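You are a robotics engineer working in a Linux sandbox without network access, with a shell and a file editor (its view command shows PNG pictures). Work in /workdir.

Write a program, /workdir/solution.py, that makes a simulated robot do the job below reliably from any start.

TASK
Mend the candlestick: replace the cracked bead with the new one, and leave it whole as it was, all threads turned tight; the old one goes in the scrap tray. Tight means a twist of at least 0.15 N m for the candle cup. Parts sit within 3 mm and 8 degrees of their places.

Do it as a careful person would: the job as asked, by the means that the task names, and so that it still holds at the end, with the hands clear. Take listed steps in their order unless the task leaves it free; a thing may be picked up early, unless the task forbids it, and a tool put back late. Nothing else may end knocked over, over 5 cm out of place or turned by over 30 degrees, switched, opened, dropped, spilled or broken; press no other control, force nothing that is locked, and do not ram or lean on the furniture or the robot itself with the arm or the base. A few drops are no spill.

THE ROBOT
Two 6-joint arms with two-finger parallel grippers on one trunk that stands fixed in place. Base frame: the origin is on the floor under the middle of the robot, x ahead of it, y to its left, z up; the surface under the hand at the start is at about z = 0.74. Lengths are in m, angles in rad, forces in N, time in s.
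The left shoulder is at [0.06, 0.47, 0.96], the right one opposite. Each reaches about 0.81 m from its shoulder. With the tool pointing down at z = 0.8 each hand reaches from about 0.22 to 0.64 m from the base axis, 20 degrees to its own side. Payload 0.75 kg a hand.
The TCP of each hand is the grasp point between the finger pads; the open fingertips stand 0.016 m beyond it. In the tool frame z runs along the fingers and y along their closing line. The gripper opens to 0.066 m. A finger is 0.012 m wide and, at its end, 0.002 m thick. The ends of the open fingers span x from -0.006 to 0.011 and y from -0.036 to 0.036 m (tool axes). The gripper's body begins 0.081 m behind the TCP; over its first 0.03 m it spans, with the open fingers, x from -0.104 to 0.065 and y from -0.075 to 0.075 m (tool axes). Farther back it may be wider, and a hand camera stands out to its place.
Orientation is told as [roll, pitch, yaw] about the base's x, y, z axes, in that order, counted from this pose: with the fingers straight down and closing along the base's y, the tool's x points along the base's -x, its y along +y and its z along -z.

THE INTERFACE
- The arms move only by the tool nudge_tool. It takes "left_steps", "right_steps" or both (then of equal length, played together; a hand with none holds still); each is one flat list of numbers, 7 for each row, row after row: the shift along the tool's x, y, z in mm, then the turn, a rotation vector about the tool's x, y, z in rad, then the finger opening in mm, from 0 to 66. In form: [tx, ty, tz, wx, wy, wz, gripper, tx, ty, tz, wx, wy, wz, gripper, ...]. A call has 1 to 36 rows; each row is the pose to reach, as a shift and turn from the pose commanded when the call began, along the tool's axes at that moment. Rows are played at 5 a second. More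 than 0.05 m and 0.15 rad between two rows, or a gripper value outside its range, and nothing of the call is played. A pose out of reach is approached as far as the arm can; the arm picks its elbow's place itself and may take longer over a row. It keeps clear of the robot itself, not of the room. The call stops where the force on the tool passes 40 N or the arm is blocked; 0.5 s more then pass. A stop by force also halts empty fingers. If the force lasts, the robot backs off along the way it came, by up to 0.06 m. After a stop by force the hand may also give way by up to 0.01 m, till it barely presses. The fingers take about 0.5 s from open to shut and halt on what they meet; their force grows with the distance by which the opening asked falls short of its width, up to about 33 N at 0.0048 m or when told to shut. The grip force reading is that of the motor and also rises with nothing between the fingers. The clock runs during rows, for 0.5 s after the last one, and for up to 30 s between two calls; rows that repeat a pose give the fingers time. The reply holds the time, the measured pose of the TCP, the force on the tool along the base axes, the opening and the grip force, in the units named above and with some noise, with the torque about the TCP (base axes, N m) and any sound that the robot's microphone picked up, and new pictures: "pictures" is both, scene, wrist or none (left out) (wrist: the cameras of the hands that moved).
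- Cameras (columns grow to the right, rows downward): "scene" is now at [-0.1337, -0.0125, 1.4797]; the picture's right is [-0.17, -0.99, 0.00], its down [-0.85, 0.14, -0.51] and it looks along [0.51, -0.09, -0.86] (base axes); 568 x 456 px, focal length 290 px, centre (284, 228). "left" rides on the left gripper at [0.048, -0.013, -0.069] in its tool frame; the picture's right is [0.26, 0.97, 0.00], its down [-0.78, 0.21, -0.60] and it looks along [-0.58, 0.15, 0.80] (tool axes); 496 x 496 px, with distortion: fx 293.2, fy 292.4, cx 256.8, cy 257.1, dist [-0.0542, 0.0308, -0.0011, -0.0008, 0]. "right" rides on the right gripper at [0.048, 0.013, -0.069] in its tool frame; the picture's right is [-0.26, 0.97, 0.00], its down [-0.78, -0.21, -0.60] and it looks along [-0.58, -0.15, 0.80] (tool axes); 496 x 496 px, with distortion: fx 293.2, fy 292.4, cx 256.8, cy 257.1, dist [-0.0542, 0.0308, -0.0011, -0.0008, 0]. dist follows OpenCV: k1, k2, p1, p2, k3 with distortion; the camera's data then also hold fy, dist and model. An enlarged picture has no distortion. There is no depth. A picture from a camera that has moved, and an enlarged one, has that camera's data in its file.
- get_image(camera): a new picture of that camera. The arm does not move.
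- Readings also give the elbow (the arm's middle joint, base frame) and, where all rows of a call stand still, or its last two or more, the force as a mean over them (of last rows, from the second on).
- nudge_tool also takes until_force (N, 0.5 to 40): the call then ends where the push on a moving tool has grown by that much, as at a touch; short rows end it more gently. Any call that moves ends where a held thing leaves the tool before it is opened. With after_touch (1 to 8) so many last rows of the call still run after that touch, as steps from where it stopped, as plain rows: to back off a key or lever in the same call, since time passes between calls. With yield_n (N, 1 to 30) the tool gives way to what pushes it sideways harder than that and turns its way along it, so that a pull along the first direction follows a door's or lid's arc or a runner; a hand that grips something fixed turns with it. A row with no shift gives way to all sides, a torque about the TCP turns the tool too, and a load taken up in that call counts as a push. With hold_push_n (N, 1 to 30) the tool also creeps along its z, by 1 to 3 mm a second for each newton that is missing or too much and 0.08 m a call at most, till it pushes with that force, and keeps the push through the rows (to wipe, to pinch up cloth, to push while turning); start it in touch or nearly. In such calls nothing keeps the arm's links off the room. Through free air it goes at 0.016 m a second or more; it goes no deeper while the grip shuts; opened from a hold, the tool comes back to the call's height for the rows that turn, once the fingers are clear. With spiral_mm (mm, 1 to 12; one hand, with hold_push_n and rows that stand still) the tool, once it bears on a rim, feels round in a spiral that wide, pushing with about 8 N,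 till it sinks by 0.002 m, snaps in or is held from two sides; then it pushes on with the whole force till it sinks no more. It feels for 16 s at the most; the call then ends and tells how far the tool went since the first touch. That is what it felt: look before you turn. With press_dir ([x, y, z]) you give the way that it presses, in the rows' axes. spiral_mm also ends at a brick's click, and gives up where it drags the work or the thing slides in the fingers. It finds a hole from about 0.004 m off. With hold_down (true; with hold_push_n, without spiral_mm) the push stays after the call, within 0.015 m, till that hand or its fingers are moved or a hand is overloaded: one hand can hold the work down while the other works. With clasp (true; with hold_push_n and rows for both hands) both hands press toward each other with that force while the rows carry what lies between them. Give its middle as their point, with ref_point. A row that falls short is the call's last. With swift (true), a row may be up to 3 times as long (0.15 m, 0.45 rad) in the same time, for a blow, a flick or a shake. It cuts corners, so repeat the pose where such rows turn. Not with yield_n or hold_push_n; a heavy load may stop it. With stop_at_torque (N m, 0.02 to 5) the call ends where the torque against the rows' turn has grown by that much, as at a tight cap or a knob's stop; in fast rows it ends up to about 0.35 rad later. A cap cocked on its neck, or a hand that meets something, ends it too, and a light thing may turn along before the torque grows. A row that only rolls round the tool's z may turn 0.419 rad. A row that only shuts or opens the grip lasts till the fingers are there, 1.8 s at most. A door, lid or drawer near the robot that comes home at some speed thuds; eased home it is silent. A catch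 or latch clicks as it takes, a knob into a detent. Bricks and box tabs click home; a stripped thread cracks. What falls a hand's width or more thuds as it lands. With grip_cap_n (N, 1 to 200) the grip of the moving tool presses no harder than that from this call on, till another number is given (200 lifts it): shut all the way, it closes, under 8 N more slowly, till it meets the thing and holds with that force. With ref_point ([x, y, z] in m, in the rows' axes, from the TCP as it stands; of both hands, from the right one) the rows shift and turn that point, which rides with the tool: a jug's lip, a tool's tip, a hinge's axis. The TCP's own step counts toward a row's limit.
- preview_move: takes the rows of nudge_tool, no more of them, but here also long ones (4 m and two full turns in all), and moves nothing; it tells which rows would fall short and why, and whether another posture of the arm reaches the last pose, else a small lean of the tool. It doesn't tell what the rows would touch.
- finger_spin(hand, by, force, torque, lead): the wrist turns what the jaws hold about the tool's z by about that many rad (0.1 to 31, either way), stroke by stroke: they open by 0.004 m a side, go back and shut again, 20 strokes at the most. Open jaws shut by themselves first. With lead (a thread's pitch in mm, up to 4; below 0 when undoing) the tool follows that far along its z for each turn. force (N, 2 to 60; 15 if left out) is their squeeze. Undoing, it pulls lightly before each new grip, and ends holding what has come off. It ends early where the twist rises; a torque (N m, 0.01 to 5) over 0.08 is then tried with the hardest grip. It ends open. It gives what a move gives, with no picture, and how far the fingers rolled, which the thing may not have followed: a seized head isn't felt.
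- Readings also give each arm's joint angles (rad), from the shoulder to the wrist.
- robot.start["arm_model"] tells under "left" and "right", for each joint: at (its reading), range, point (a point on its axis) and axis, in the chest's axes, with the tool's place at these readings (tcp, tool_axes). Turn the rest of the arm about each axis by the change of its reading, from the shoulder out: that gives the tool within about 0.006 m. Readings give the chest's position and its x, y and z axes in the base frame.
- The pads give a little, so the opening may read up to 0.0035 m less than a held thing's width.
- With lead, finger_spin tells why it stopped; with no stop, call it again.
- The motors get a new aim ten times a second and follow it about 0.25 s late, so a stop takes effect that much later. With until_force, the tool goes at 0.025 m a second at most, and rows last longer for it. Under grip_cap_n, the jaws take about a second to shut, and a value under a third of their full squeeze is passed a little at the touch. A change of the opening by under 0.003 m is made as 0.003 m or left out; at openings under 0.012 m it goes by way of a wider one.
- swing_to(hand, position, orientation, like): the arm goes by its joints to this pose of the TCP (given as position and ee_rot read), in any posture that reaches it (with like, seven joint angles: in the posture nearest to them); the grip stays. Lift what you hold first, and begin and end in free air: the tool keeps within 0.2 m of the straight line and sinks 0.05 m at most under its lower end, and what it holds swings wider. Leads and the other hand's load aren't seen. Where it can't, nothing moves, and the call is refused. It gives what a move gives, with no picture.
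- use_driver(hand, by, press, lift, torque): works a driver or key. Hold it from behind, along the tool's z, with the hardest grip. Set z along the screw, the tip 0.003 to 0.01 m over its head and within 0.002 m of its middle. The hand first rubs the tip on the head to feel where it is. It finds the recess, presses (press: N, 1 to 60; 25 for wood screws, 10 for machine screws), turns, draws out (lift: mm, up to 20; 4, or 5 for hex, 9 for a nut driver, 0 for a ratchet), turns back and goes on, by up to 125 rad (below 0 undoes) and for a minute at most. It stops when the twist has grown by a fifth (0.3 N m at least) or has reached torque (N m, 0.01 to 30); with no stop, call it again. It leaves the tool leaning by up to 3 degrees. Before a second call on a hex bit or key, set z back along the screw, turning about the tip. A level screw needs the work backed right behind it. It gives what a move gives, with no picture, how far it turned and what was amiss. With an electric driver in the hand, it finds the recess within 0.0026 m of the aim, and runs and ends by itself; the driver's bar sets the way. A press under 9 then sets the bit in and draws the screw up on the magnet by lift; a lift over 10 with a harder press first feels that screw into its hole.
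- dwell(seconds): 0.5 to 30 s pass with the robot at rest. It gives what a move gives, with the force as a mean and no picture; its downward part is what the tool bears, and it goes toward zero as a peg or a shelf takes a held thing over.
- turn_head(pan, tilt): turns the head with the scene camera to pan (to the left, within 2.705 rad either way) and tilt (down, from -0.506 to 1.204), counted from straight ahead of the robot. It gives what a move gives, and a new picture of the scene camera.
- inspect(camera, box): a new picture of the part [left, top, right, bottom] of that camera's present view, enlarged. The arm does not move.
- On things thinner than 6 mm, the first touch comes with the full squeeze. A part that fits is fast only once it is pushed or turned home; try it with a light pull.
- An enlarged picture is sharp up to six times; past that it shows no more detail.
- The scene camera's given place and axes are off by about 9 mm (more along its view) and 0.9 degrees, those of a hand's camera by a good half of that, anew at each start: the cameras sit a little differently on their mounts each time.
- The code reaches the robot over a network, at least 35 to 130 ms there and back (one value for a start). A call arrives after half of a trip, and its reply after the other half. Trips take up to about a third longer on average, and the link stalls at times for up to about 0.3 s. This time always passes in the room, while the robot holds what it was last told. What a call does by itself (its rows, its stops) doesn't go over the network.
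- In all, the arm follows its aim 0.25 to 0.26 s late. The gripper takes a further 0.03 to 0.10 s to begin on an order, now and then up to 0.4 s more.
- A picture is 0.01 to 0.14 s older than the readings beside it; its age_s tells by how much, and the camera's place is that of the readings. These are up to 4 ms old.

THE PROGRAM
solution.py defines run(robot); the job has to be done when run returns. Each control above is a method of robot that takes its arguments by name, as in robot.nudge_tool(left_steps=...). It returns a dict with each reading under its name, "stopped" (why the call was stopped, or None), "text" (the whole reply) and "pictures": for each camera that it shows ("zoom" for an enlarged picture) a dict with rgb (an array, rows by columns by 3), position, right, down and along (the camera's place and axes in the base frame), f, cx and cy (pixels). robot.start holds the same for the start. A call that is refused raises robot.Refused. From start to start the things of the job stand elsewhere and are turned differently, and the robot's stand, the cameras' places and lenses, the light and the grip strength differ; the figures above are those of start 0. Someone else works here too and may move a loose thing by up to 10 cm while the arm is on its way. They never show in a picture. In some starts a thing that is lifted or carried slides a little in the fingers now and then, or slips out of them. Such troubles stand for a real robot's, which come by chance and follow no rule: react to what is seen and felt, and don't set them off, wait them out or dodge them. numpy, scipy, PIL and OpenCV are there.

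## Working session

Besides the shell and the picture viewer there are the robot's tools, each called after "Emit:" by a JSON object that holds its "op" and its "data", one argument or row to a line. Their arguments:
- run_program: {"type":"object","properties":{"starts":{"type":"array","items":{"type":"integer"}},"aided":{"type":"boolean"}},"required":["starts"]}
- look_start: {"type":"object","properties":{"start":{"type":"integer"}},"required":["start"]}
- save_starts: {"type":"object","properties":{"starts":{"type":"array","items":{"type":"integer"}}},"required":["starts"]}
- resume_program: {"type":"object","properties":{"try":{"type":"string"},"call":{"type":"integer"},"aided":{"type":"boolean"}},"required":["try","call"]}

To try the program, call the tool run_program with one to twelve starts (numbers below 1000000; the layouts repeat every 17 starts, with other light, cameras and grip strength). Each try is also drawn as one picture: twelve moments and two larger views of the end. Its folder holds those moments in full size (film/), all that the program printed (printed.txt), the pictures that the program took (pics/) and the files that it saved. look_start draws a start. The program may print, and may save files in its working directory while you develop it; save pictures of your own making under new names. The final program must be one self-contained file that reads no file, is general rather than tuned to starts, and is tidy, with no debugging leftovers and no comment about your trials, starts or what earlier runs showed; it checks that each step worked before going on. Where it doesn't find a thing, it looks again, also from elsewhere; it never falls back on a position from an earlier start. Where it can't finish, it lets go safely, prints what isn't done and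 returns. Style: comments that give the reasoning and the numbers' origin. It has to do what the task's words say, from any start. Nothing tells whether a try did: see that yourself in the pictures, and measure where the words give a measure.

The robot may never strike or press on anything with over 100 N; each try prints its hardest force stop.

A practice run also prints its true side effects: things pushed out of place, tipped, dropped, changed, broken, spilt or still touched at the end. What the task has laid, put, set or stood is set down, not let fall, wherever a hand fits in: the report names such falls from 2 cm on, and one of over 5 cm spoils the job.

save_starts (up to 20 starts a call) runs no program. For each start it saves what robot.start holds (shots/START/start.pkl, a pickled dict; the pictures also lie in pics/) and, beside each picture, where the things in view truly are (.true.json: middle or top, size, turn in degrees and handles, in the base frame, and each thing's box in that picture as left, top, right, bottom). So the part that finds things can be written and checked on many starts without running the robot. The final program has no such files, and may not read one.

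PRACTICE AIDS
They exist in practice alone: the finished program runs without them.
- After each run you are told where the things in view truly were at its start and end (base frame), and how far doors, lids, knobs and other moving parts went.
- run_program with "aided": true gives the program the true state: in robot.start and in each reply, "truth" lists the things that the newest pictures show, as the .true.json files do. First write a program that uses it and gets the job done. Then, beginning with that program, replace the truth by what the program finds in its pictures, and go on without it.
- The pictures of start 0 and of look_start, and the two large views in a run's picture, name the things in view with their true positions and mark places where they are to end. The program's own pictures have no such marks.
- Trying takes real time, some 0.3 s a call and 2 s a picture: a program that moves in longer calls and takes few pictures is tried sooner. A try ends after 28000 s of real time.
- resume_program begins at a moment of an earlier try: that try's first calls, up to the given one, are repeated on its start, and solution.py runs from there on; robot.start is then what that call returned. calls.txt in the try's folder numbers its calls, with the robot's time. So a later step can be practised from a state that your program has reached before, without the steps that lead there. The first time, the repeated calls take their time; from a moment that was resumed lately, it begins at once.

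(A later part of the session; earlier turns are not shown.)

```bash
cd /workdir && cat src/g_bench.py
```

```text
ROD, LOOSE, TRAY, HELD, LOST = "on the rod", "on the bench", "in the tray", "held", "lost"
ROD_TIP = 0.113         # above the board
FINGERTIP = 0.016       # beyond the TCP
PAD_MIDDLE, PAD_HALF = 0.003, 0.0055        # the pads' middle line lies this far along the tool's x
STAND_OFF = upright([0, 0, -0.07])          # where a hand waits before it takes a part from the other
STEEPEST = 0.86         # rad from the vertical: leaning farther, the gripper's body meets the board
FROM_BELOW = 1.75       # rad from a part's top: held so, it leaves 25 mm of room for the other gripper
UPRIGHT, INVERTED = np.eye(3), np.diag([-1.0, 1.0, -1.0])


class Part:
    """A part of the candlestick, and where it is."""

    def __init__(self, name, shape, width, seat, waist, depth):
        self.name, self.shape, self.width = name, shape, width
        self.seat = seat            # height of its underside above the board when it is on the rod
        self.waist = waist          # the fingers squeeze it this far above its underside,
        self.depth = depth          # and their tips reach this far past that point
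        self.opening = min(66.0, 1000 * width + 15)
        self.place, self.pose = ROD, None       # its origin is in its underside, z along its axis
        self.seen = False           # in the newest picture
        self.doubtful = False       # it has fallen or sits askew: it wants a close look while it rests
        self.fallen = False         # since it was last set down
        self.last = None            # where it was lost
        self.mirages = []           # where it then seemed to be, and wasn't
        self.picks = self.flips = 0
        self.top_face = None        # a bead's marbling, as first seen
        # how it may come to rest: on either end, propped on something, or on its side unless it is flat
        slopes = [(0.35, 6), (np.pi - 0.35, 6)] + ([] if shape.flat else [(np.pi / 2, 20)])
        self.attitudes = [UPRIGHT, INVERTED] + [turn(2 * np.pi * k / count * UP) @ turn([0, slope, 0])
                                                for slope, count in slopes for k in range(count)]

    def grasp(self, angle, depth):
        """Its pose in tool axes when the fingers come at this angle to its axis: 0 from its top, pi from below."""
        if abs(np.cos(angle)) > 0.6:    # it stands on one end, and the tips keep 2 mm off the floor
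            room = self.waist if np.cos(angle) > 0 else self.shape.height - self.waist
            depth = min(depth, (room - 0.002 - PAD_HALF * abs(np.sin(angle))) / abs(np.cos(angle)))
        return inverse(tool_pose(self.waist * UP, 0.0, angle) @ upright([-PAD_MIDDLE, 0, depth - FINGERTIP]))

    def attitudes_for(self, held):
        """The attitudes of rest in which a hand that holds it like this is nearest to the vertical."""
        slope = min(map(tilt, self.attitudes), key=lambda slope: abs(np.pi - tilt(held) - slope))
        return [R for R in self.attitudes if abs(tilt(R) - slope) < 0.01]

    def middle(self):
        return self.shape.middle(self.pose)

    def lose(self, point):
        self.place, self.last = LOST, point

    def tell_ends_apart(self, view, close):
        """Settle which end is up, by what the close picture shows of that end."""
        shape, sighting, poses = self.shape, Sighting(view, view.pose, self.shape), []
        for R in (self.pose[:3, :3], self.pose[:3, :3] @ INVERTED):
            _, pose = sighting.slide(shape.posed(R, self.middle()), np.eye(3)[:2], 0.004)
            poses.append(shape.posed(R, shape.middle(sighting.refine(pose, [0.001, 0.001, 0.0003, 0.002, 0.002])[1])))
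        on_head, standing = sorted(poses, key=lambda pose: pose[2, 2])
        sighting = Sighting(close, close.pose, shape)
        if shape.telltale is None:
            # however it is turned, the same face correlates by over 0.85, and the other by under 0.6
            face = sighting.marbling(standing)
            self.top_face = face if self.top_face is None else self.top_face
            stands = np.fft.irfft((face * self.top_face.conj()).sum(0)).max() > 0.7
        elif shape.telltale[1] > 0:
            stands = sighting.sharpness(standing) > 2
        else:
            stands = sighting.sharpness(on_head) < 2
        # collar and bead fit either way up, so they aren't turned over again and again
        self.pose = standing if stands or (self.flips >= 3 and shape is not PAN) else on_head


@functools.lru_cache
def gripper_points(opening):
    """Points on the skin of the gripper, in tool axes. Its body is a cross within the given bounds."""
    def box(*spans):
        grid = np.array(list(itertools.product(*[np.linspace(a, b, int((b - a) / 9) + 2) for a, b in spans])))
        return grid[(grid[..., None] == np.array(spans)).any((1, 2))]

    boxes = [box((-28, 28), (-75, 75), (-111, -81)),        # the fingers' rail
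             box((-104, -28), (-25, 25), (-130, -81)),      # a bracket
             box((28, 68), (-28, 28), (-95, -62)),          # the camera
             box((-36, 36), (-36, 36), (-235, -111))]       # motor and wrist
    for back in range(0, 97, 6):    # a finger widens toward the body as its edges do in the pictures
        finger = box((-2 - back / 3, 9 + back / 6), (back / 12, 2 + 0.42 * back), (16 - back, 16 - back))
        boxes += [(finger + [0, opening / 2, 0]) * [1, side, 1] for side in (-1, 1)]
    return np.unique(np.vstack(boxes), axis=0) / 1000


class Block:
    """Something in the way: an upright block with rounded corners, solid from its top down."""

    def __init__(self, pose, top, radius=0.0, half=(0.0, 0.0)):
        self.pose, self.top, self.radius, self.half = pose, top, radius, np.array(half)

    def across(self, points):
        """How far these points lie outside it, seen from above."""
        beyond = np.abs((points - self.pose[:3, 3]) @ self.pose[:3, :2]) - self.half
        return np.linalg.norm(np.maximum(beyond, 0), axis=-1) + np.minimum(beyond.max(-1), 0) - self.radius

    def gap(self, points):
        across, above = self.across(points), points[:, 2] - self.top
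        return (np.hypot(np.maximum(across, 0), np.maximum(above, 0)) + np.minimum(np.maximum(across, above), 0)).min()


class Bench:
    """What stands where, as last seen, and how a hand gets about among it."""

    def __init__(self):
        self.board = self.tray = self.foot = None
        # widths as the fingers read them; seats as measured in pictures from the side
        self.cup = Part("candle cup", CUP, 0.027, 0.102, 0.025, 0.008)
        self.pan = Part("drip pan", PAN, 0.056, 0.098, 0.0075, 0.006)
        self.collar = Part("upper collar", COLLAR, 0.0265, 0.089, 0.0045, 0.006)
        self.old_bead = Part("cracked bead", BEAD, 0.032, 0.063, 0.013, 0.009)
        self.new_bead = Part("new bead", BEAD, 0.032, 0.063, 0.013, 0.009)
        self.new_bead.place = LOST
        self.parts = [self.cup, self.pan, self.collar, self.old_bead, self.new_bead]
        self.other_hand = []        # blocks for a hand that stays in the way, holding the foot or a part

    def on_axis(self, height):
        return self.foot[:3, 3] + height * UP

    def is_next_for_rod(self, part):
        """Whether the rod carries just what goes under this part."""
        return sum(other.place == ROD for other in self.parts) == \
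            len({other.seat for other in self.parts if other.seat < part.seat})

    def tray_floor(self):
        return Block(self.tray, BOARD_TOP + TRAY_FLOOR, half=TRAY_HALF)

    def floors(self):
        """The surfaces that things stand on, from the lowest up: table, board and the tray's floor."""
        return [Block(self.board, BOARD_TOP - BOARD_THICKNESS, half=(2.0, 2.0)),
                Block(self.board, BOARD_TOP, half=BOARD_HALF), self.tray_floor()]

    def levels(self, point, within):
        """The heights at which something may rest within this distance of the point; the foot's dome is one."""
        heights = []
        for floor in self.floors() + [Block(self.foot, BOARD_TOP + 0.006, 0.038)]:
            outside = floor.across(point)
            if outside <= within:
                heights = [floor.top] + (heights if outside > -within else [])
        return heights

    def blocks(self, but=None):
        """Everything that stands on those surfaces, and the robot's own deck."""
        blocks = [Block(self.foot, BOARD_TOP + top, radius) for radius, top in
                  ((RING_RADIUS, 0.007), (0.03, 0.014), (0.014, 0.063), (0.003, ROD_TIP))]
        for part in self.parts:
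            if part is not but and part.place in (ROD, LOOSE, TRAY):
                radius = np.hypot(part.shape.radius, np.sin(tilt(part.pose)) * part.shape.height / 2)
                top = part.middle()[2] + part.shape.below(np.pi - tilt(part.pose))
                blocks.append(Block(upright(part.middle()), top, radius))
        for x, y in ((1, 0), (-1, 0), (0, 1), (0, -1)):
            wall = self.tray @ upright([x * TRAY_HALF[0], y * TRAY_HALF[1], 0])
            blocks.append(Block(wall, BOARD_TOP + TRAY_RIM, 0.003, TRAY_HALF * [abs(y), abs(x)]))
        blocks.append(Block(self.board @ upright([0.044, 0.141, 0]), BOARD_TOP + 0.01, 0.005))   # the board's steel pin
        blocks.append(Block(np.eye(4), 0.836, half=(0.18, 0.6)))
        return blocks + self.other_hand

    def crowding(self, tool, opening, part=None):
        """0 if the gripper has 2 cm to spare around it at this pose, and infinite if it touches something."""
        points = apply(tool, gripper_points(opening))
        gaps = np.array([block.gap(points) for block in self.blocks(but=part)])
        # the fingertips alone may graze the floor
        if gaps.min() < 0.0005 or min(floor.gap(points) for floor in self.floors()) < -0.002:
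            return np.inf
        return (np.maximum(1 - gaps / 0.02, 0) ** 2).sum()

    def keep_off(self, hand):
        """Have all other moves keep off this hand, as it stands now."""
        points = apply(hand.pose(), gripper_points(round(1000 * hand.gap())))
        self.other_hand = [Block(upright(point), point[2], 0.01) for point in points[::40]]

    def rise(self, part, pose):
        """How far the hand goes up from a part at this pose, so that either passes over the other or the rod."""
        if np.linalg.norm(pose[:3, 3] - self.on_axis(0.085)) < 0.03:
            return max(BOARD_TOP + ROD_TIP - pose[2, 3], part.shape.height - part.waist + part.depth) + 0.012
        return max(part.shape.height, TRAY_RIM) + 0.012

    def stance(self, hand, part, held, pose, limit=np.inf):
        """The best pose of the hand with the part at this pose, after its cost; None if none is under the limit.

        The part is round, so any side of it will do.
        """
        def awkwardness(tool):
            return 0.15 * abs(hand.twist(tool)) + np.pi - tilt(tool) + 2 * abs(tool[2, 1])

        best = (limit, None)
        for tool in sorted((pose @ turned(k * np.pi / 10 * UP) @ inverse(held) for k in range(20)), key=awkwardness):
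            cost = awkwardness(tool) if np.pi - tilt(tool) < STEEPEST and abs(hand.twist(tool)) < 2.5 else np.inf
            if cost < best[0]:
                cost += self.crowding(tool, part.opening, part)
            if cost < best[0]:
                cost += hand.strain(shifted(tool, self.rise(part, pose) * UP))
            if cost < best[0]:
                cost += hand.strain(tool)
            if cost < best[0]:
                best = (cost, tool)
        return best

    def parking(self, hand, part, held, attitude, limit):
        """The best pose of the hand for leaving the part on a free spot of the board, after its cost.

        Best are the spots on the robot's side of the rod, where the right hand reaches them well.
        """
        blocks, spots, best = self.blocks(but=part), [], (limit, None)
        bounds = BOARD_HALF - part.shape.radius - 0.012
        for x, y in itertools.product(*[np.arange(-bound, bound, 0.02) for bound in bounds]):
            point = apply(self.board, [x, y, 0])
            gaps = np.array([block.across(point) for block in blocks]) - part.shape.radius
            if gaps.min() > 0.015:
                far = np.hypot(x + 0.07, y + 0.12)
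                spots.append((3 * far + (np.maximum(1 - gaps / 0.045, 0) ** 2).sum(), tuple(point)))
        for cost, point in sorted(spots):
            if cost < best[0]:
                more, tool = self.stance(hand, part, held, part.shape.resting(attitude, point), best[0] - cost)
                if tool is not None:
                    best = (cost + more, tool)
        return best

    def next_stop(self, hand, part, held, place, limit=np.inf):
        """Where a part that is held like this goes on its way to this place: cost, place and the hand's pose.

        At best it is stood upright at its place, else on a free spot. Failing that it is left askew or
        lying, where the hands get at it better. The pose is None if nothing costs less than the limit.
        """
        angle, askew = np.pi - tilt(held), part.attitudes_for(held)[::2]
        for detour, stop, attitudes, allowed in (
                (0, ROD, [UPRIGHT], place == ROD and angle < 0.65 and not part.doubtful),
                (0, TRAY, [UPRIGHT], place == TRAY and angle < STEEPEST),
                (2, TRAY, askew, place == TRAY),
                (3 * (place != LOOSE), LOOSE, [UPRIGHT], angle < STEEPEST),
                (12, LOOSE, askew, True)):
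            best = (limit - detour, None)
            for R in attitudes if allowed and best[0] > 0 else ():
                if stop == LOOSE:
                    option = self.parking(hand, part, held, R, best[0])
                else:
                    point = self.on_axis(part.seat) if stop == ROD else self.tray[:3, 3] + TRAY_FLOOR * UP
                    option = self.stance(hand, part, held, part.shape.resting(R, point), best[0])
                best = best if option[1] is None else option
            if best[1] is not None:
                return best[0] + detour, stop, best[1]
        return np.inf, None, None

    def meeting(self, giver, taker, part):
        """The poses of two hands that pass a part in the air, low over the board; None if there are none.

        The taker comes from the part's top, with its fingers closing at right angles to the giver's.
        """
        best, side = (np.inf, None), np.sign(taker.chain.shoulder[1])
        places = itertools.product((0.14, 0.17, 0.2, 0.23), (0.33, 0.39, 0.45), (0.05, 0.0, -0.05))
        for (height, x, y), slope, roll in itertools.product(places, (0.0, 0.3, 0.6), np.arange(8) * np.pi / 4):
            pose = frame(turn([side * (slope - np.pi / 2), 0, 0]) @ turn(roll * UP), [x, y, BOARD_TOP + height])
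            give, cost = pose @ inverse(giver.held), 5 * height
            if cost < best[0]:
                cost += self.crowding(give, part.opening)
            if cost < best[0]:
                cost += giver.strain(give)
            for cross in (np.pi / 2, -np.pi / 2) if cost < best[0] else ():
                take = pose @ turned(cross * UP) @ inverse(part.grasp(0.0, part.depth))
                more = self.crowding(take, part.opening) + taker.strain(take) + taker.strain(take @ STAND_OFF)
                if cost + more < best[0]:
                    best = (cost + more, (give, take))
        return best[1]

    def travel(self, hand, goal):
        """Take the hand to this pose by the lowest way that keeps 15 mm from everything."""
        if not hand.aim_is_known:
            with contextlib.suppress(hand.link.robot.Refused):
                hand.swing(hand.aim)
        points = gripper_points(max(hand.opening, round(1000 * hand.gap())))
        if hand.part is not None:
            rims = [circle(hand.part.shape.radius, z, 16)[0] for z in (0.0, hand.part.shape.height)]
            points = np.vstack([points, apply(hand.held, np.vstack(rims))])
        blocks = self.blocks() + self.floors()

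        def gaps(tool):
            moved = apply(tool, points)
            return np.array([block.gap(moved) for block in blocks])

        def raised(tool, height, pull):
            """Far out, the arm gains height only by drawing in."""
            lift = max(height - tool[2, 3], 0.0)
            return shifted(tool, lift * (UP - pull * turn(hand.heading(tool[:3, 3]) * UP)[:, 0]))

        start = hand.pose()
        least = np.minimum(np.minimum(gaps(start), gaps(goal)) - 0.002, 0.015)
        for height in min(start[2, 3], goal[2, 3]) + np.arange(0, 0.26, 0.02):
            for pull in (0.0, 0.4, 0.8):
                corners = [raised(end, height, pull) for end in (start, goal) if end[2, 3] < height]
                route = hand.arcs(corners + [goal])
                if route is not None and all((gaps(hand.calibration.tool(q)) >= least).all() for q in route):
                    return hand.follow(route)
        raise Setback(f"the {hand.side} hand finds no free way")

    def spot(self, view, part, middle, radius, attitudes):
        """The pose of a part that rests within radius of middle in this picture, in one of these attitudes; or None."""
        shape, sighting, matches = part.shape, Sighting(view, view.pose, part.shape), []
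        half = min(radius, shape.radius, 16 * sighting.pixel_size(middle))
        count = int(np.ceil((radius - half) / (2 * half)))
        steps = np.linspace(-half, half, 7)
        square = np.array([[x, y, shape.height / 2] for x in steps for y in steps])
        for x, y in itertools.product(2 * half * np.arange(-count, count + 1), repeat=2):
            for level in self.levels(middle + [x, y, 0], half + 0.005) if np.hypot(x, y) < radius + half else ():
                point = np.array([middle[0] + x, middle[1] + y, level])
                if sighting.colour_share(point + square) > 0.1:
                    matches += [sighting.slide(shape.resting(R, point), np.eye(3)[:2], half) for R in attitudes]
        matches = [(score + sighting.stands_out(pose), pose) for score, pose in matches
                   if not self.mistaken(view, part, pose)]
        best = (REAL, None)
        for _, pose in sorted(matches, key=lambda match: -match[0])[:6 if len(attitudes) == 1 else 16]:
            if np.sin(tilt(pose)) < 0.01:
                merit, pose = sighting.refine(pose, [0.003, 0.003, 0.0005, 0.005, 0.005])
                pose = shape.posed(UPRIGHT if pose[2, 2] > 0 else INVERTED, shape.middle(pose))
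                lowest = shape.middle(pose) - shape.height / 2 * UP
                merit *= min(abs(level - lowest[2]) for level in self.levels(lowest, 0.005)) < 0.003
            else:
                for _ in range(2):
                    merit, pose = sighting.refine(pose, [0.003, 0.003, 0.003, 0.15, 0.15])
                merit -= 0.1        # with its freedom to tilt, any fit does that much better
            # edges alone also fit on the shiny foot, where the colour goes on all round
            merit += 0.6 * (sighting.stands_out(pose) - 0.4)
            if merit > best[0] and not self.mistaken(view, part, pose):
                best = (merit, pose)
        return best[1]

    def mistaken(self, view, part, pose):
        """Whether the part can't be at this pose, or something like it lies on the line of sight to it."""
        shape, middle, eye = part.shape, part.shape.middle(pose), view.pose[:3, 3]
        sight = unit(middle - eye)
        # a flat part may lie on the foot's dome, up to its stem; the others roll off
        nearest = 0.010 + 0.8 * shape.radius if shape.flat else 0.038
        on_foot = np.linalg.norm((middle - self.foot[:3, 3])[:2]) < nearest
        far_off = Block(self.board, BOARD_TOP, half=BOARD_HALF).across(middle) > 0.15       # the leaflet's drawings
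        edge_on = shape.flat and abs(sight @ pose[:3, 2]) < 0.35                            # any label looks like that
        twins = [other.middle() for other in self.parts
                 if other is not part and other.shape is shape and other.place != LOST]
        twins += [self.on_axis(height) for like, height in ((self.collar, 0.0585), (self.cup, 0.039)) if part is like]
        return on_foot or far_off or edge_on or \
            any(np.linalg.norm(np.cross(twin - eye, sight)) < 0.8 * shape.radius for twin in twins + part.mirages)

    def see_foot(self, view):
        """Update the foot's place within its ring. False if it isn't seen."""
        merit, pose = Sighting(view, view.pose, FOOT).refine(self.foot, [0.001, 0.001, 0.0003, 0.002, 0.002])
        if merit < REAL / 3:        # the pan and cup hide over half of its outline
            return False
        self.foot = upright(np.r_[pose[:2, 3], BOARD_TOP])
        return True

    def see_on_rod(self, view, part, heights):
        """The pose of a part that is on the rod at about one of these heights, or None."""
        sighting = Sighting(view, view.pose, part.shape)
        matches = [sighting.slide(upright(self.on_axis(height)), np.eye(3)[:2], 0.002) for height in heights]
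        merit, pose = max((sighting.refine(pose, [0.001, 0.001, 0.001, 0.005, 0.005]) for _, pose in matches),
                          key=lambda fit: fit[0])
        return upright(pose[:3, 3]) if merit > REAL else None
```

```bash
cd /workdir && sed -n 1,330p src/h_job.py
```

```text
PITCH = 0.001           # of the cup's thread, which is five turns long
CUP_FREE = 0.106        # the cup's underside when it rests on top of its thread
CUP_GRIP = 0.032        # the TCP above that underside while the cup is turned
CARRY_FORCE, SPIN_FORCE, FULL_FORCE = 15, 20, 200
DRAG = 0.07             # N m: a cup that runs free reads less
TIGHT = 0.18            # N m: the 0.15 that is asked for, and the noise of the reading
PLENTY = 0.35           # N m: over twice that, so any more would only strain the thread


class Job:
    """The steps of the repair."""

    def __init__(self, robot):
        self.link, self.bench = Link(robot), Bench()
        self.right, self.left = Hand(self.link, "right"), Hand(self.link, "left")
        self.busy = None        # the hand that is over the board
        self.way_back = []      # for the hand that holds the foot
        self.lean = self.sweep = self.pace = 0.0        # of the strokes that turn the cup
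        self.looks = self.misses = 0
        self.tight = False

    # Looking about

    def overview(self):
        """An enlarged picture of the board from the head camera, or None. The hands have to be aside."""
        bench = self.bench
        view = self.link.picture("scene")
        board = board_in(view) if bench.board is None else bench.board
        if board is None:
            return None
        self.link.balance("scene", view, board)
        corners = view.project(apply(board, [[x, y, 0] for x in (-0.2, 0.2) for y in (-0.33, 0.33)]))
        view = self.link.picture("scene", np.clip([corners.min(0), corners.max(0)], 0, view.rgb.shape[1::-1]).ravel())
        board = fit_board(view, board, free=bench.board is None)
        if board is None:
            return None
        if bench.board is None:
            bench.board = board
        return view

    def survey(self):
        """Find board, tray and new bead. The board's pose as seen here is the frame for all that follows."""
        bench = self.bench
        for hand in (self.left, self.right):
            hand.swing(hand.aside)
            hand.grip(48)
        for pan, tilt_down in ((-0.05, 0.85), (-0.3, 0.95), (0.3, 0.95), (0.0, 0.65)):
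            self.link.call("turn_head", pan=pan, tilt=tilt_down)
            view = self.overview()
            if view is not None:
                bench.tray = tray_in(view, bench.board[:3, 3], 0.33)
                if bench.tray is not None:
                    break
        else:
            raise Trouble("the board with the scrap tray isn't to be seen")
        bench.foot = upright(bench.board[:3, 3])
        for part in bench.parts:
            part.pose = upright(bench.on_axis(part.seat))
        bench.new_bead.lose(bench.board[:3, 3])
        self.note(bench.new_bead, bench.spot(view, bench.new_bead, bench.board[:3, 3], 0.33, [UPRIGHT]))

    def note(self, part, pose):
        """Record where a part was seen resting, if it was."""
        if pose is not None:
            part.pose = pose
            part.place = TRAY if self.bench.tray_floor().across(part.middle()) < 0 else LOOSE
        return pose is not None

    def look(self, hand):
        """A picture from the hand. Loose parts that someone has moved are followed as far as it shows them."""
        bench, view = self.bench, hand.look(self.bench.board)
        if hand.part is not None:
            hand.part.pose = hand.pose() @ hand.held
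        for part in bench.parts:
            part.seen = False
            if part.place in (LOOSE, TRAY) and view.shows(part.middle(), 100):
                part.seen = any(self.note(part, bench.spot(view, part, part.middle(), radius, [part.pose[:3, :3]]))
                                for radius in (0.008, 0.11))
        return view

    def use(self, hand):
        """Only one hand works over the board at a time; the other waits aside."""
        if self.busy not in (None, hand):
            self.withdraw(self.busy)
        self.busy = hand

    def withdraw(self, hand):
        for _ in range(3):
            with contextlib.suppress(Setback):
                return self.bench.travel(hand, hand.aside)
            self.recover(hand)
        raise Trouble(f"the {hand.side} hand doesn't get out of the way")

    def view_of(self, hand, point, twist, lean, height):
        """A picture of the point from the nearest free pose at this height, or None if there is none."""
        yaw = hand.heading(point) + twist
        for back in np.arange(0.06, 0.4, 0.02):
            goal = tool_pose(np.r_[point[:2], BOARD_TOP + height] - back * turn(yaw * UP)[:, 0], yaw, lean)
            if hand.strain(goal) < 0.3 and self.bench.crowding(goal, hand.opening) == 0:
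                self.use(hand)
                with contextlib.suppress(Setback):
                    self.bench.travel(hand, goal)
                    return hand.look(self.bench.board)
                self.recover(hand)
                break
        return None

    def sides(self):
        """Three twists to look from, each time in another order: a view that misleads isn't taken again and again."""
        self.looks += 1
        return np.roll([0.0, 0.8, -0.8], 1 - self.looks)

    def calibrate(self, hand):
        """Look at the ring from several sides, until the hand's true pose is known."""
        seen = 0
        for twist, lean, height in ((0, 0, 0.24), (0.7, 0, 0.21), (-0.7, 0, 0.21), (0, 0.3, 0.19),
                                    (0.35, 0.15, 0.27), (-0.35, 0.3, 0.23), (1.0, 0.3, 0.2), (-1.0, 0.15, 0.25)):
            view = self.view_of(hand, self.bench.foot[:3, 3], twist, lean, height)
            seen += view is not None and view.sees_board
            if seen >= 4 and hand.fingers_seen:
                return
        raise Trouble(f"the {hand.side} hand's camera doesn't make out the board and its fingers")

    def search(self, part):
        """Look for a lost part: where it was, with the head camera, then along the board with the hands."""
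        bench, last = self.bench, part.last

        def found(view, point, radius):
            if view is None:
                return False
            if bench.is_next_for_rod(part) and view.shows(bench.on_axis(part.seat), -20):
                pose = bench.see_on_rod(view, part, [part.seat] + [0.104, CUP_FREE] * (part is bench.cup))
                if pose is not None:
                    part.place, part.pose, part.doubtful = ROD, pose, False
                    return True
            self.note(part, bench.spot(view, part, point, radius, part.attitudes))
            part.doubtful |= part.place != LOST and tilt(part.pose) > 0
            return part.place != LOST

        if found(self.view_of(self.busy or self.right, last, self.sides()[0], 0.0, 0.17), last, 0.15):
            return
        self.use(None)
        if found(self.overview(), bench.board[:3, 3], 0.4):
            return
        for hand, y in ((self.right, -0.1), (self.right, -0.25), (self.left, 0.05), (self.left, 0.2)):
            for x, twist in ((-0.1, 0.8), (0.1, -0.8)):
                point = apply(bench.board, [x, y, 0])
                if found(self.view_of(hand, point, twist, 0.0, 0.2), point, 0.2):
                    return
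        if not part.mirages:
            raise Trouble(f"the {part.name} isn't to be found")
        part.mirages = []
        raise Setback("it is nowhere else, so it may be where it seemed to be after all")

    def examine(self, part):
        """Look closely how a part rests, till two pictures agree on its place, and which of its ends is up."""
        bench = self.bench
        hands = sorted((self.right, self.left), key=lambda hand: np.linalg.norm(hand.chain.shoulder - part.middle()))
        for hand, twist in itertools.product(hands, self.sides()):
            before = part.middle()
            view = self.view_of(hand, before, twist, 0.0, 0.15)
            if view is not None and view.shows(before, -40):
                close = hand.enlarge(view, before, 0.08)
                if not self.note(part, bench.spot(close, part, before, 0.03, part.attitudes)):
                    self.note(part, bench.spot(view, part, before, 0.11, part.attitudes))   # it may have rolled on
                elif np.linalg.norm(part.middle() - before) < 0.005:
                    break
        else:
            part.place = LOST
            part.mirages.append(part.middle())
            raise Setback("it isn't where it seemed to be")
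        if part in (bench.pan, bench.collar, bench.new_bead) and abs(part.pose[2, 2]) > 0.7:
            part.tell_ends_apart(close, hand.enlarge(view, part.middle(), 1.5 * part.shape.radius))
        part.doubtful, part.mirages = False, []

    # Moving one part

    def bring(self, part, place):
        """Get a part to its place, whatever happens to it on the way."""
        setbacks = 0
        while part.place != place or (part.doubtful and place != ROD) or (part.fallen and place == TRAY):
            try:
                if part.place == LOST:
                    self.search(part)
                elif part.place == HELD:
                    self.put(self.busy, part, place)
                elif part.doubtful:
                    self.examine(part)
                else:
                    grasp = self.plan(part, place)
                    if grasp is not None:
                        self.pick(*grasp, part)
                    elif part.place == place:       # it has fallen into a corner of the tray, where it belongs
                        return
                    else:
                        raise Trouble(f"no hand gets at the {part.name}")
            except Setback as setback:
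                setbacks += 1
                self.recover(self.busy)
                if setbacks >= 15:
                    raise Trouble(f"the {part.name} doesn't get {place}: {setback}")

    def recover(self, hand):
        """After a setback: see whether the hand still holds its part, and get it into free air."""
        if hand is None:
            return
        part = hand.part
        if part is not None and not self.holds(hand, part):
            part.lose((hand.pose() @ hand.held)[:3, 3])
            part.doubtful, part.fallen, hand.part = True, True, None
            hand.opening = part.opening
        now = hand.pose()
        near_rod = np.linalg.norm((now[:3, 3] - self.bench.foot[:3, 3])[:2]) < 0.03
        with contextlib.suppress(Setback):
            hand.grip(hand.opening)
            for lift in np.arange(BOARD_TOP + (0.16 if near_rod else 0.07) - now[2, 3], 0.002, -0.005):
                if hand.route(hand.line([shifted(now, lift * UP)], 0.01)) is not None:
                    hand.move(shifted(now, lift * UP), stride=0.006, free=False)
                    break

    def holds(self, hand, part):
        """The pads give by up to 3.5 mm; a part that is taken askew is a little wider."""
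        return part.width - 0.005 < hand.gap() < part.width + 0.005

    def plan(self, part, place):
        """The hand, grasp and pose that get the part to its place with the least ado; None if no hand gets at it.

        A part that lies or stands on its head may be taken from below, for the other hand.
        """
        bench, slope, best = self.bench, tilt(part.pose), (np.inf, None)
        leans = (0.0, 0.1, 0.2, 0.3, 0.4, 0.5, 0.6, 0.75, -0.15, -0.3, -0.45, -0.6, -0.75)
        angles = [side * slope + lean for lean in leans for side in ((1, -1) if 0 < slope < np.pi else (1,))]
        # a shallow grip, just past its waist, is for where something low is in the fingertips' way
        for depth, (hand, bias), angle in itertools.product(
                (part.depth, 0.004), ((self.right, 0.0), (self.left, 0.3)),
                sorted(angles, key=lambda angle: STEEPEST < abs(wrapped(angle)) < FROM_BELOW)):
            held, cost = part.grasp(angle, depth), bias + 3 * (depth < part.depth)
            more, tool = bench.stance(hand, part, held, part.pose, best[0] - cost)
            if tool is not None:
                if self.is_for_other_hand(part, held):
                    more += 7 + 4 * max(0.0, 2.1 - abs(wrapped(angle)))
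                else:
                    more += bench.next_stop(hand, part, held, place, best[0] - cost - more)[0]
                if cost + more < best[0]:
                    best = (cost + more, (hand, held, tool))
        return best[1]

    def is_for_other_hand(self, part, held):
        """Whether a part is held from below, and has to be turned over. In the tray, any way up will do."""
        return np.pi - tilt(held) > FROM_BELOW and part is not self.bench.old_bead

    def sight(self, hand, part):
        """Look at a part between or below the fingers. Returns how far it is from where it was thought to be."""
        before = part.middle()
        view = self.look(hand)
        if part.place == ROD:
            self.bench.see_foot(view)
            height = part.pose[2, 3] - BOARD_TOP
            pose = self.bench.see_on_rod(view, part, [height, height - 0.002, height + 0.002])
            part.seen = pose is not None
            if part.seen:
                part.pose = pose
        if not part.seen:
            part.lose(before)
            raise Setback("it isn't where it was")
        if np.linalg.norm(part.middle() - before) > 0.006:
            raise Setback("it has been moved")
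        return part.middle() - before

    def pick(self, hand, held, tool, part):
        bench = self.bench
        part.picks += 1
        if part.picks > 25:
            raise Trouble(f"the {part.name} has been taken up too often in vain")
        self.use(hand)
        hand.opening = part.opening
        rise = bench.rise(part, part.pose) * UP
        bench.travel(hand, shifted(tool, rise))
        tool = shifted(tool, self.sight(hand, part))
        hand.settle(shifted(tool, rise), 0.0015, 0.004)
        hand.settle(tool, 0.0008, 0.001, stride=0.008)
        tool = shifted(tool, self.sight(hand, part))
        across, up, _ = hand.miss(tool)
        if across > 0.0015 or abs(up) > 0.0015:
            hand.settle(tool, 0.0008, 0.001)
        self.close_on(hand, part, tool @ held)
        if not self.holds(hand, part):
            raise Setback("the fingers have missed it")
        part.doubtful = part is bench.new_bead and abs(part.pose[2, 2]) < 0.7   # which end is up shows once it stands
        hand.move(shifted(hand.pose(), rise), stride=0.005, free=False)

    def close_on(self, hand, part, pose):
        """Shut the fingers on a part at this pose. They draw it into their middle."""
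        hand.part, part.place, hand.held = part, HELD, inverse(hand.pose()) @ pose
        hand.grip(0, CARRY_FORCE)
        hand.held = inverse(hand.pose()) @ pose
        hand.held[1, 3] -= part.shape.middle(hand.held)[1]

    def see_held(self, hand):
        """Look how the part sits in the fingers now: it may have slid between the pads, or been knocked askew."""
        part, view = hand.part, self.look(hand)
        if not self.holds(hand, part):
            raise Setback("it has slipped out")
        sighting, best = Sighting(view, view.mount, part.shape), (REAL, hand.held)
        for swivel in (0.0, 0.15, -0.15, 0.3, -0.3, 0.5, -0.5, 0.75, -0.75):
            pose = part.shape.posed(turn([0, swivel, 0]) @ hand.held[:3, :3], part.shape.middle(hand.held))
            _, pose = sighting.slide(pose, np.eye(3)[[0, 2]], 0.01)
            merit, pose = sighting.refine(pose, [0.002, 0.001, 0.002] + ([0.03, 0.06] if swivel else [0.002] * 2))
            # a part seldom swivels, and the fit's own scatter is 0.07 rad: only a much better fit counts
            if not swivel or apart(pose, hand.held)[1] > 0.1:
                best = max(best, (merit - 0.25 * bool(swivel), pose), key=lambda fit: fit[0])
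        part.doubtful |= apart(best[1], hand.held)[1] > 0.2
        hand.held = best[1]
        return view

    def put(self, hand, part, place):
        self.see_held(hand)
        if self.is_for_other_hand(part, hand.held):
            return self.hand_over(hand, part)
        _, stop, tool = self.bench.next_stop(hand, part, hand.held, place)
        if tool is None:
            raise Trouble(f"there is no room to put the {part.name} down")
        (self.thread if stop == ROD else self.set_down)(hand, part, tool @ hand.held)

    def hand_over(self, giver, part):
        """Pass a part that is held from below to the other hand, which takes it from its top."""
        bench, taker = self.bench, self.left if giver is self.right else self.right
        poses = bench.meeting(giver, taker, part)
```

```bash
cd /workdir && sed -n 331,660p src/h_job.py; cat src/i_run.py
```

```text
        if poses is None:
            raise Trouble(f"the {part.name} doesn't get the right way up")
        held = inverse(poses[1]) @ poses[0] @ giver.held
        bench.travel(giver, poses[0])
        self.see_held(giver)
        pose = giver.pose() @ giver.held
        bench.keep_off(giver)
        try:
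            taker.opening = part.opening
            bench.travel(taker, pose @ inverse(held) @ STAND_OFF)
            # so far from their usual postures the arms disagree by up to a centimetre: the taker's own eye decides
            for distance, doubt in ((0.03, 0.016), (0.018, 0.004), (0.0, 0.003), (0.0, 0.003)):
                pose = self.see_offered(taker, part, pose, doubt)
                taker.settle(pose @ inverse(held) @ upright([0, 0, -distance]), 0.001, 0.001, stride=0.006)
            self.close_on(taker, part, pose)
            if self.holds(taker, part):
                self.busy, part.doubtful, part.flips = taker, True, part.flips + 1
        finally:
            empty = taker if self.busy is giver else giver
            empty.part = None
            with contextlib.suppress(Setback):
                empty.grip(part.opening)
                empty.move(empty.pose() @ STAND_OFF, stride=0.01)
            bench.keep_off(self.busy)
            self.withdraw(empty)
            bench.other_hand = []
        if self.busy is giver:
            raise Setback("the other hand has missed it")

    def see_offered(self, hand, part, pose, doubt):
        """The pose of a part that the other hand holds out, and that is within doubt of this pose."""
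        view = hand.look(self.bench.board)
        sighting = Sighting(view, view.pose, part.shape)
        starts = [sighting.slide(pose @ upright(along * UP), pose[:3, :2].T, doubt)[1]
                  for along in (0, -doubt / 2, doubt / 2)]
        spread = [0.002, 0.002, doubt / 2, 6 * doubt, 6 * doubt]
        merit, pose = max((sighting.refine(start, spread) for start in starts), key=lambda fit: fit[0])
        if merit < 0.9 * REAL:      # a finger hides some of it
            raise Setback("the other hand doesn't see it")
        return pose

    def let_go(self, hand, part, goal):
        """Open the fingers, and rise to see that the part stands at its goal."""
        part.pose, hand.part = shifted(goal, (hand.pose() @ hand.held - goal)[:3, 3] * [1, 1, 0]), None
        hand.grip(part.opening)
        hand.move(shifted(hand.pose(), self.bench.rise(part, goal) * UP), stride=0.01)
        if not part.doubtful:
            self.sight(hand, part)

    def set_down(self, hand, part, goal):
        bench = self.bench
        bench.travel(hand, shifted(goal, bench.rise(part, goal) * UP) @ inverse(hand.held))
        view = self.see_held(hand)
        if bench.tray_floor().across(goal[:3, 3]) < 0:
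            tray = tray_in(view, bench.tray[:3, 3], 0.11)
            if tray is not None and apart(tray, bench.tray)[0] > 0.015:
                bench.tray = tray
                raise Setback("the tray has been moved")
        if min(block.across(goal[:3, 3]) for block in bench.blocks()) < part.shape.radius + 0.008:
            raise Setback("something has been put on its spot")
        hand.settle(shifted(goal, 0.005 * UP) @ inverse(hand.held), 0.002, 0.0015, stride=0.008)
        self.see_held(hand)
        # the soft arm ends a small way down about 1.5 mm short
        hand.move(shifted(goal, -0.0015 * UP) @ inverse(hand.held), stride=0.002, free=False)
        self.note(part, goal)
        part.fallen, part.doubtful = False, part.doubtful or tilt(goal) > 0.1
        self.let_go(hand, part, goal)

    def thread(self, hand, part, goal):
        """Lower a part over the rod. Its chamfered hole catches the rod's tip from 2.5 mm off."""
        bench = self.bench
        seat = CUP_FREE if part is bench.cup else part.seat

        def tool(height):
            return frame(goal[:3, :3], bench.on_axis(height)) @ inverse(hand.held)

        bench.travel(hand, tool(ROD_TIP + 0.012))
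        bench.see_foot(self.see_held(hand))
        hand.settle(tool(ROD_TIP + 0.004), 0.0005, 0.0015, stride=0.004)
        # the soft arm may end a way down 4 mm short; a part that is caught on the tip stays farther up
        for height, stride, slack in ((max(seat - 0.001, ROD_TIP - 0.01), 0.002, 0.006), (seat - 0.0015, 0.004, 0.004)):
            hand.move(tool(height), stride=stride, free=False)
            self.see_held(hand)
            pose = hand.pose() @ hand.held
            off = pose[:3, 3] - bench.on_axis(max(height, seat))
            if off[2] > slack or np.hypot(off[0], off[1]) > 0.003 or tilt(pose) > 0.15:
                self.misses += 1
                part.doubtful |= self.misses % 2 == 0       # then it is stood down and taken anew
                raise Setback("it doesn't go down over the rod")
        part.place, part.doubtful = ROD, False
        self.let_go(hand, part, upright(bench.on_axis(seat)))

    # The cup's thread

    def at_foot(self, work, newtons):
        """Have the right hand work on the cup while the left steadies the foot. Returns whether it got done."""
        try:
            self.steady_foot(newtons)
            return work()
        except (Setback, self.link.robot.Refused):
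            if self.busy is self.right:
                self.right.opening = self.bench.cup.opening
            self.recover(self.busy)
            return False
        finally:
            self.release_foot()

    def steady_foot(self, newtons):
        """Press the shut left fingertips on the foot's dome: loose, the foot would turn at 0.12 N m."""
        bench, hand = self.bench, self.left
        self.use(hand)

        def tips_at(radius, height, twist, roll):
            # far over and on its side, the gripper leaves the cup free for the other hand
            yaw = hand.heading(bench.foot[:3, 3]) + twist
            slant = tool_pose(bench.on_axis(height) - radius * turn(yaw * UP)[:, 0], yaw, 0.85)
            return slant @ turned(roll * UP) @ upright([-PAD_MIDDLE, 0, -FINGERTIP])

        def way_in(twist, roll):
            return [tips_at(*place, twist, roll) for place in ((0.09, 0.12), (0.06, 0.06), (0.034, 0.02))]

        def cost(twist, roll):
            poses = way_in(twist, roll)
            return max(hand.strain(pose) for pose in poses) + max(bench.crowding(pose, 0) for pose in poses) \
                + 0.1 * abs(twist - 0.7) + 0.1 * (twist * roll < 0)

        side = min(itertools.product((0.3, 0.5, 0.7, 0.9, -0.3, -0.5, -0.7, -0.9), (np.pi / 2, -np.pi / 2)),
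                   key=lambda side: cost(*side))
        if cost(*side) == np.inf:
            raise Trouble("the left hand doesn't get at the foot")
        hand.opening = 0
        bench.travel(hand, way_in(*side)[0])
        self.way_back = way_in(*side)[1::-1]
        hand.move(way_in(*side)[1])
        bench.see_foot(hand.look(bench.board))
        hand.settle(way_in(*side)[2], 0.001, 0.002)
        bench.see_foot(hand.look(bench.board))
        # the dome is 13 mm high there, as the fingertips feel it
        hand.move(tips_at(0.034, 0.009, *side), stride=0.002, free=False)
        hand.press(tips_at(0.034, 0.009, *side), newtons)
        self.busy = None
        bench.keep_off(hand)

    def release_foot(self):
        if self.way_back:
            self.use(self.left)
            self.bench.other_hand, way, self.way_back = [], self.way_back, []
            try:
                self.left.move(*way, stride=0.01, free=False)
            except Setback:
                self.recover(self.left)
        self.left.opening = 48

    def plan_strokes(self):
        """The lean, and the turn to either side, that give the longest strokes round the cup.

        Where the arm doesn't reach the cup from straight above, it leans and sweeps a cone.
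        """
        hand, options = self.right, []
        for lean in (0.0, 0.1, 0.2, 0.3, 0.4):
            sweep = 0.0
            while sweep < 2.35 and all(hand.strain(self.at_cup(height, side * (sweep + 0.2), lean)) < 0.8
                                       for side in (-1, 1) for height in (0.102, 0.14)):
                sweep += 0.2
            options.append((sweep - 2 * lean, lean, sweep))
        _, self.lean, self.sweep = max(options)
        self.pace = 0.13 if self.lean else 0.33     # with no lean, only the wrist rolls
        if self.sweep < 0.3:
            raise Trouble("the right hand doesn't get round the cup")

    def at_cup(self, height, twist, lean=None):
        point = self.bench.on_axis(height + CUP_GRIP)
        return tool_pose(point, self.right.heading(point) + twist, self.lean if lean is None else lean)

    def cup_height(self):
        return self.bench.cup.pose[2, 3] - BOARD_TOP

    def reach_round_cup(self, way):
        """Bring the open right fingers over the cup, looking at it from the strokes' ends."""
        bench, hand = self.bench, self.right
        self.use(hand)
        hand.opening = bench.cup.opening
        self.plan_strokes()
        bench.travel(hand, self.at_cup(0.14, 0.0))
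        for side in (1, 0, -1):
            hand.move(self.at_cup(0.14, side * way * self.sweep), pace=self.pace)
            self.sight(hand, bench.cup)

    def grip_cup(self, twist, force):
        hand, cup = self.right, self.bench.cup
        if hand.pose()[2, 3] > BOARD_TOP + 0.12 + CUP_GRIP:
            hand.settle(self.at_cup(0.14, twist), 0.0015, 0.004, pace=self.pace)
        hand.settle(self.at_cup(self.cup_height(), twist), 0.0013, 0.002, pace=self.pace)
        hand.grip(0, force)
        if not self.holds(hand, cup):
            raise Setback("the fingers have missed the cup")

    def lower_cup(self, angle):
        """Reckon how far the cup has come down for a clockwise turn by this angle; its thread ends both ways."""
        cup = self.bench.cup
        height = np.clip(self.cup_height() - PITCH * angle / (2 * np.pi), cup.seat - 0.001, CUP_FREE)
        cup.pose = upright(self.bench.on_axis(height))

    def undo_cup(self, turns, force):
        """Undo the cup stroke by stroke. The hand follows the thread's lead, and bears down a little."""
        hand = self.right
        for _ in range(int(np.ceil(turns * np.pi / self.sweep))):
            self.grip_cup(-self.sweep, force)
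            self.lower_cup(-2 * self.sweep)
            hand.move(self.at_cup(self.cup_height() - 0.0005, self.sweep), pace=self.pace, free=False)
            hand.grip(self.bench.cup.opening)

    def leave_cup(self):
        """Rise from the cup, and see how high it stands."""
        hand = self.right
        hand.move(self.at_cup(0.14, hand.twist(hand.pose())), stride=0.01)
        self.sight(hand, self.bench.cup)

    def unscrew(self):
        """Turn the cup till it stands on top of its thread, where it rises no more."""
        self.reach_round_cup(1)
        for _ in range(3):
            before = self.cup_height()
            self.undo_cup(0.2, FULL_FORCE)
            # spare turns do no harm, and the pressed foot makes the height uncertain by one pitch
            self.undo_cup((CUP_FREE - self.cup_height()) / PITCH + 1.5, SPIN_FORCE)
            self.leave_cup()
            # heights are seen to about 0.3 mm
            if self.cup_height() > CUP_FREE - (0.0004 if self.cup_height() > before + 0.0004 else 0.0012):
                return True
        return False

    def wind_up(self, twist):
        """One clockwise stroke from this twist on. Returns its angle, and the most that the cup has taken (N m).

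        The twist is felt after each step. Against a drag, the steps are small, and the stroke ends
        after 14 of them (0.35 rad): fingers that slip farther than that begin to walk off the cup.
        """
        hand = self.right
        self.grip_cup(twist, FULL_FORCE)
        goal = self.at_cup(self.cup_height() - PITCH * (twist + self.sweep) / (2 * np.pi) - 0.0005, -self.sweep)
        route = hand.route(hand.line([goal], 0.02, 0.025))
        if route is None:
            raise Setback("the right hand doesn't get round the cup")
        aims, gap = list(map(hand.command_for, route[1:], hand.ways(route))), hand.gap()
        stride = 16 if self.cup_height() > self.bench.cup.seat + 0.0005 else 5      # longer far above its seat
        row, drags, torques = 0, 0, []
        while row < len(aims) and drags < 14 and hand.gap() > gap - 0.0007:
            hand.play([aims[row]])
            torques.append(hand.torque())
            if torques[-1] > PLENTY:
                break
            drags += max(torques[-3:]) > DRAG
            row += 1 if len(torques) < 3 or max(torques[-3:]) > DRAG else stride
        angle = twist - hand.twist(hand.pose())
        self.lower_cup(angle)
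        hand.grip(self.bench.cup.opening)
        return angle, np.convolve(torques, [0.5, 0.5]).max()

    def tighten(self):
        """Turn the cup down till it is tight, and see that it has come to its seat.

        Over its last 2 rad the cup rubs on the pan, and that can feel as hard as the seat. So it is
        turned on for ten firm strokes, 3.5 rad in all. At the seat the fingers slip, at about 0.3 N m.
        """
        self.reach_round_cup(-1)
        wound, most, dragging, firm = 0.0, 0.0, 0, 0
        while firm < 10 and dragging < 30 and wound < 8 * 2 * np.pi:
            angle, most = self.wind_up(min(self.sweep, 0.3) if most > DRAG else self.sweep)
            wound, dragging, firm = wound + max(angle, 0.1), dragging + (most > DRAG), firm + (most > TIGHT)
        self.leave_cup()
        return firm == 10 and self.cup_height() < self.bench.cup.seat + 0.0005

    # The whole job

    def mend(self):
        bench, cup = self.bench, self.bench.cup
        self.survey()
        self.calibrate(self.right)
        self.calibrate(self.left)
        bench.new_bead.doubtful = True
        self.bring(bench.new_bead, LOOSE)       # nothing is taken apart before the new bead has been seen closely
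        for newtons in (8, 8, 11, 11, 14):
            if cup.place == LOST:
                self.search(cup)
            if cup.place != ROD or self.at_foot(self.unscrew, newtons):
                break
        else:
            raise Trouble("the cup doesn't come off its thread")
        for part in (cup, bench.pan, bench.collar):
            self.bring(part, LOOSE)
        self.bring(bench.old_bead, TRAY)
        for part in (bench.new_bead, bench.collar, bench.pan):
            self.bring(part, ROD)
        for newtons in (8, 8, 11, 11, 14):
            self.bring(cup, ROD)
            self.tight = self.at_foot(self.tighten, newtons)
            if self.tight:
                break
        else:
            raise Trouble("the cup doesn't get tight")
        self.bring(bench.old_bead, TRAY)
        self.use(None)

    def give_up(self):
        """Lay what is held on the board, any way up, and take the hands away, as far as that can be done."""
        def unload(hand):
            if hand is not None and hand.part is not None:
                tool = self.bench.next_stop(hand, hand.part, hand.held, LOOSE)[2]
                if tool is not None:
                    self.set_down(hand, hand.part, tool @ hand.held)

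        for step in (self.recover, unload, unload, lambda hand: self.release_foot(), lambda hand: self.use(None)):
            with contextlib.suppress(Trouble, Setback, self.link.robot.Refused):
                step(self.busy)

    def left_undone(self):
        bench = self.bench
        undone = [f"the {part.name} isn't {place}" for part, place in zip(bench.parts, (ROD, ROD, ROD, TRAY, ROD))
                  if part.place != place]
        return undone + ["the cup isn't turned tight"] * (not self.tight)


def run(robot):
    job = Job(robot)
    try:
        job.mend()
        print("The candlestick is mended, and the cracked bead lies in the scrap tray.")
    except (Trouble, Setback, robot.Refused) as reason:
        job.give_up()
        print(f"Stopped, because {reason}. Not done: {'; '.join(job.left_undone()) or 'the last check'}.")
```

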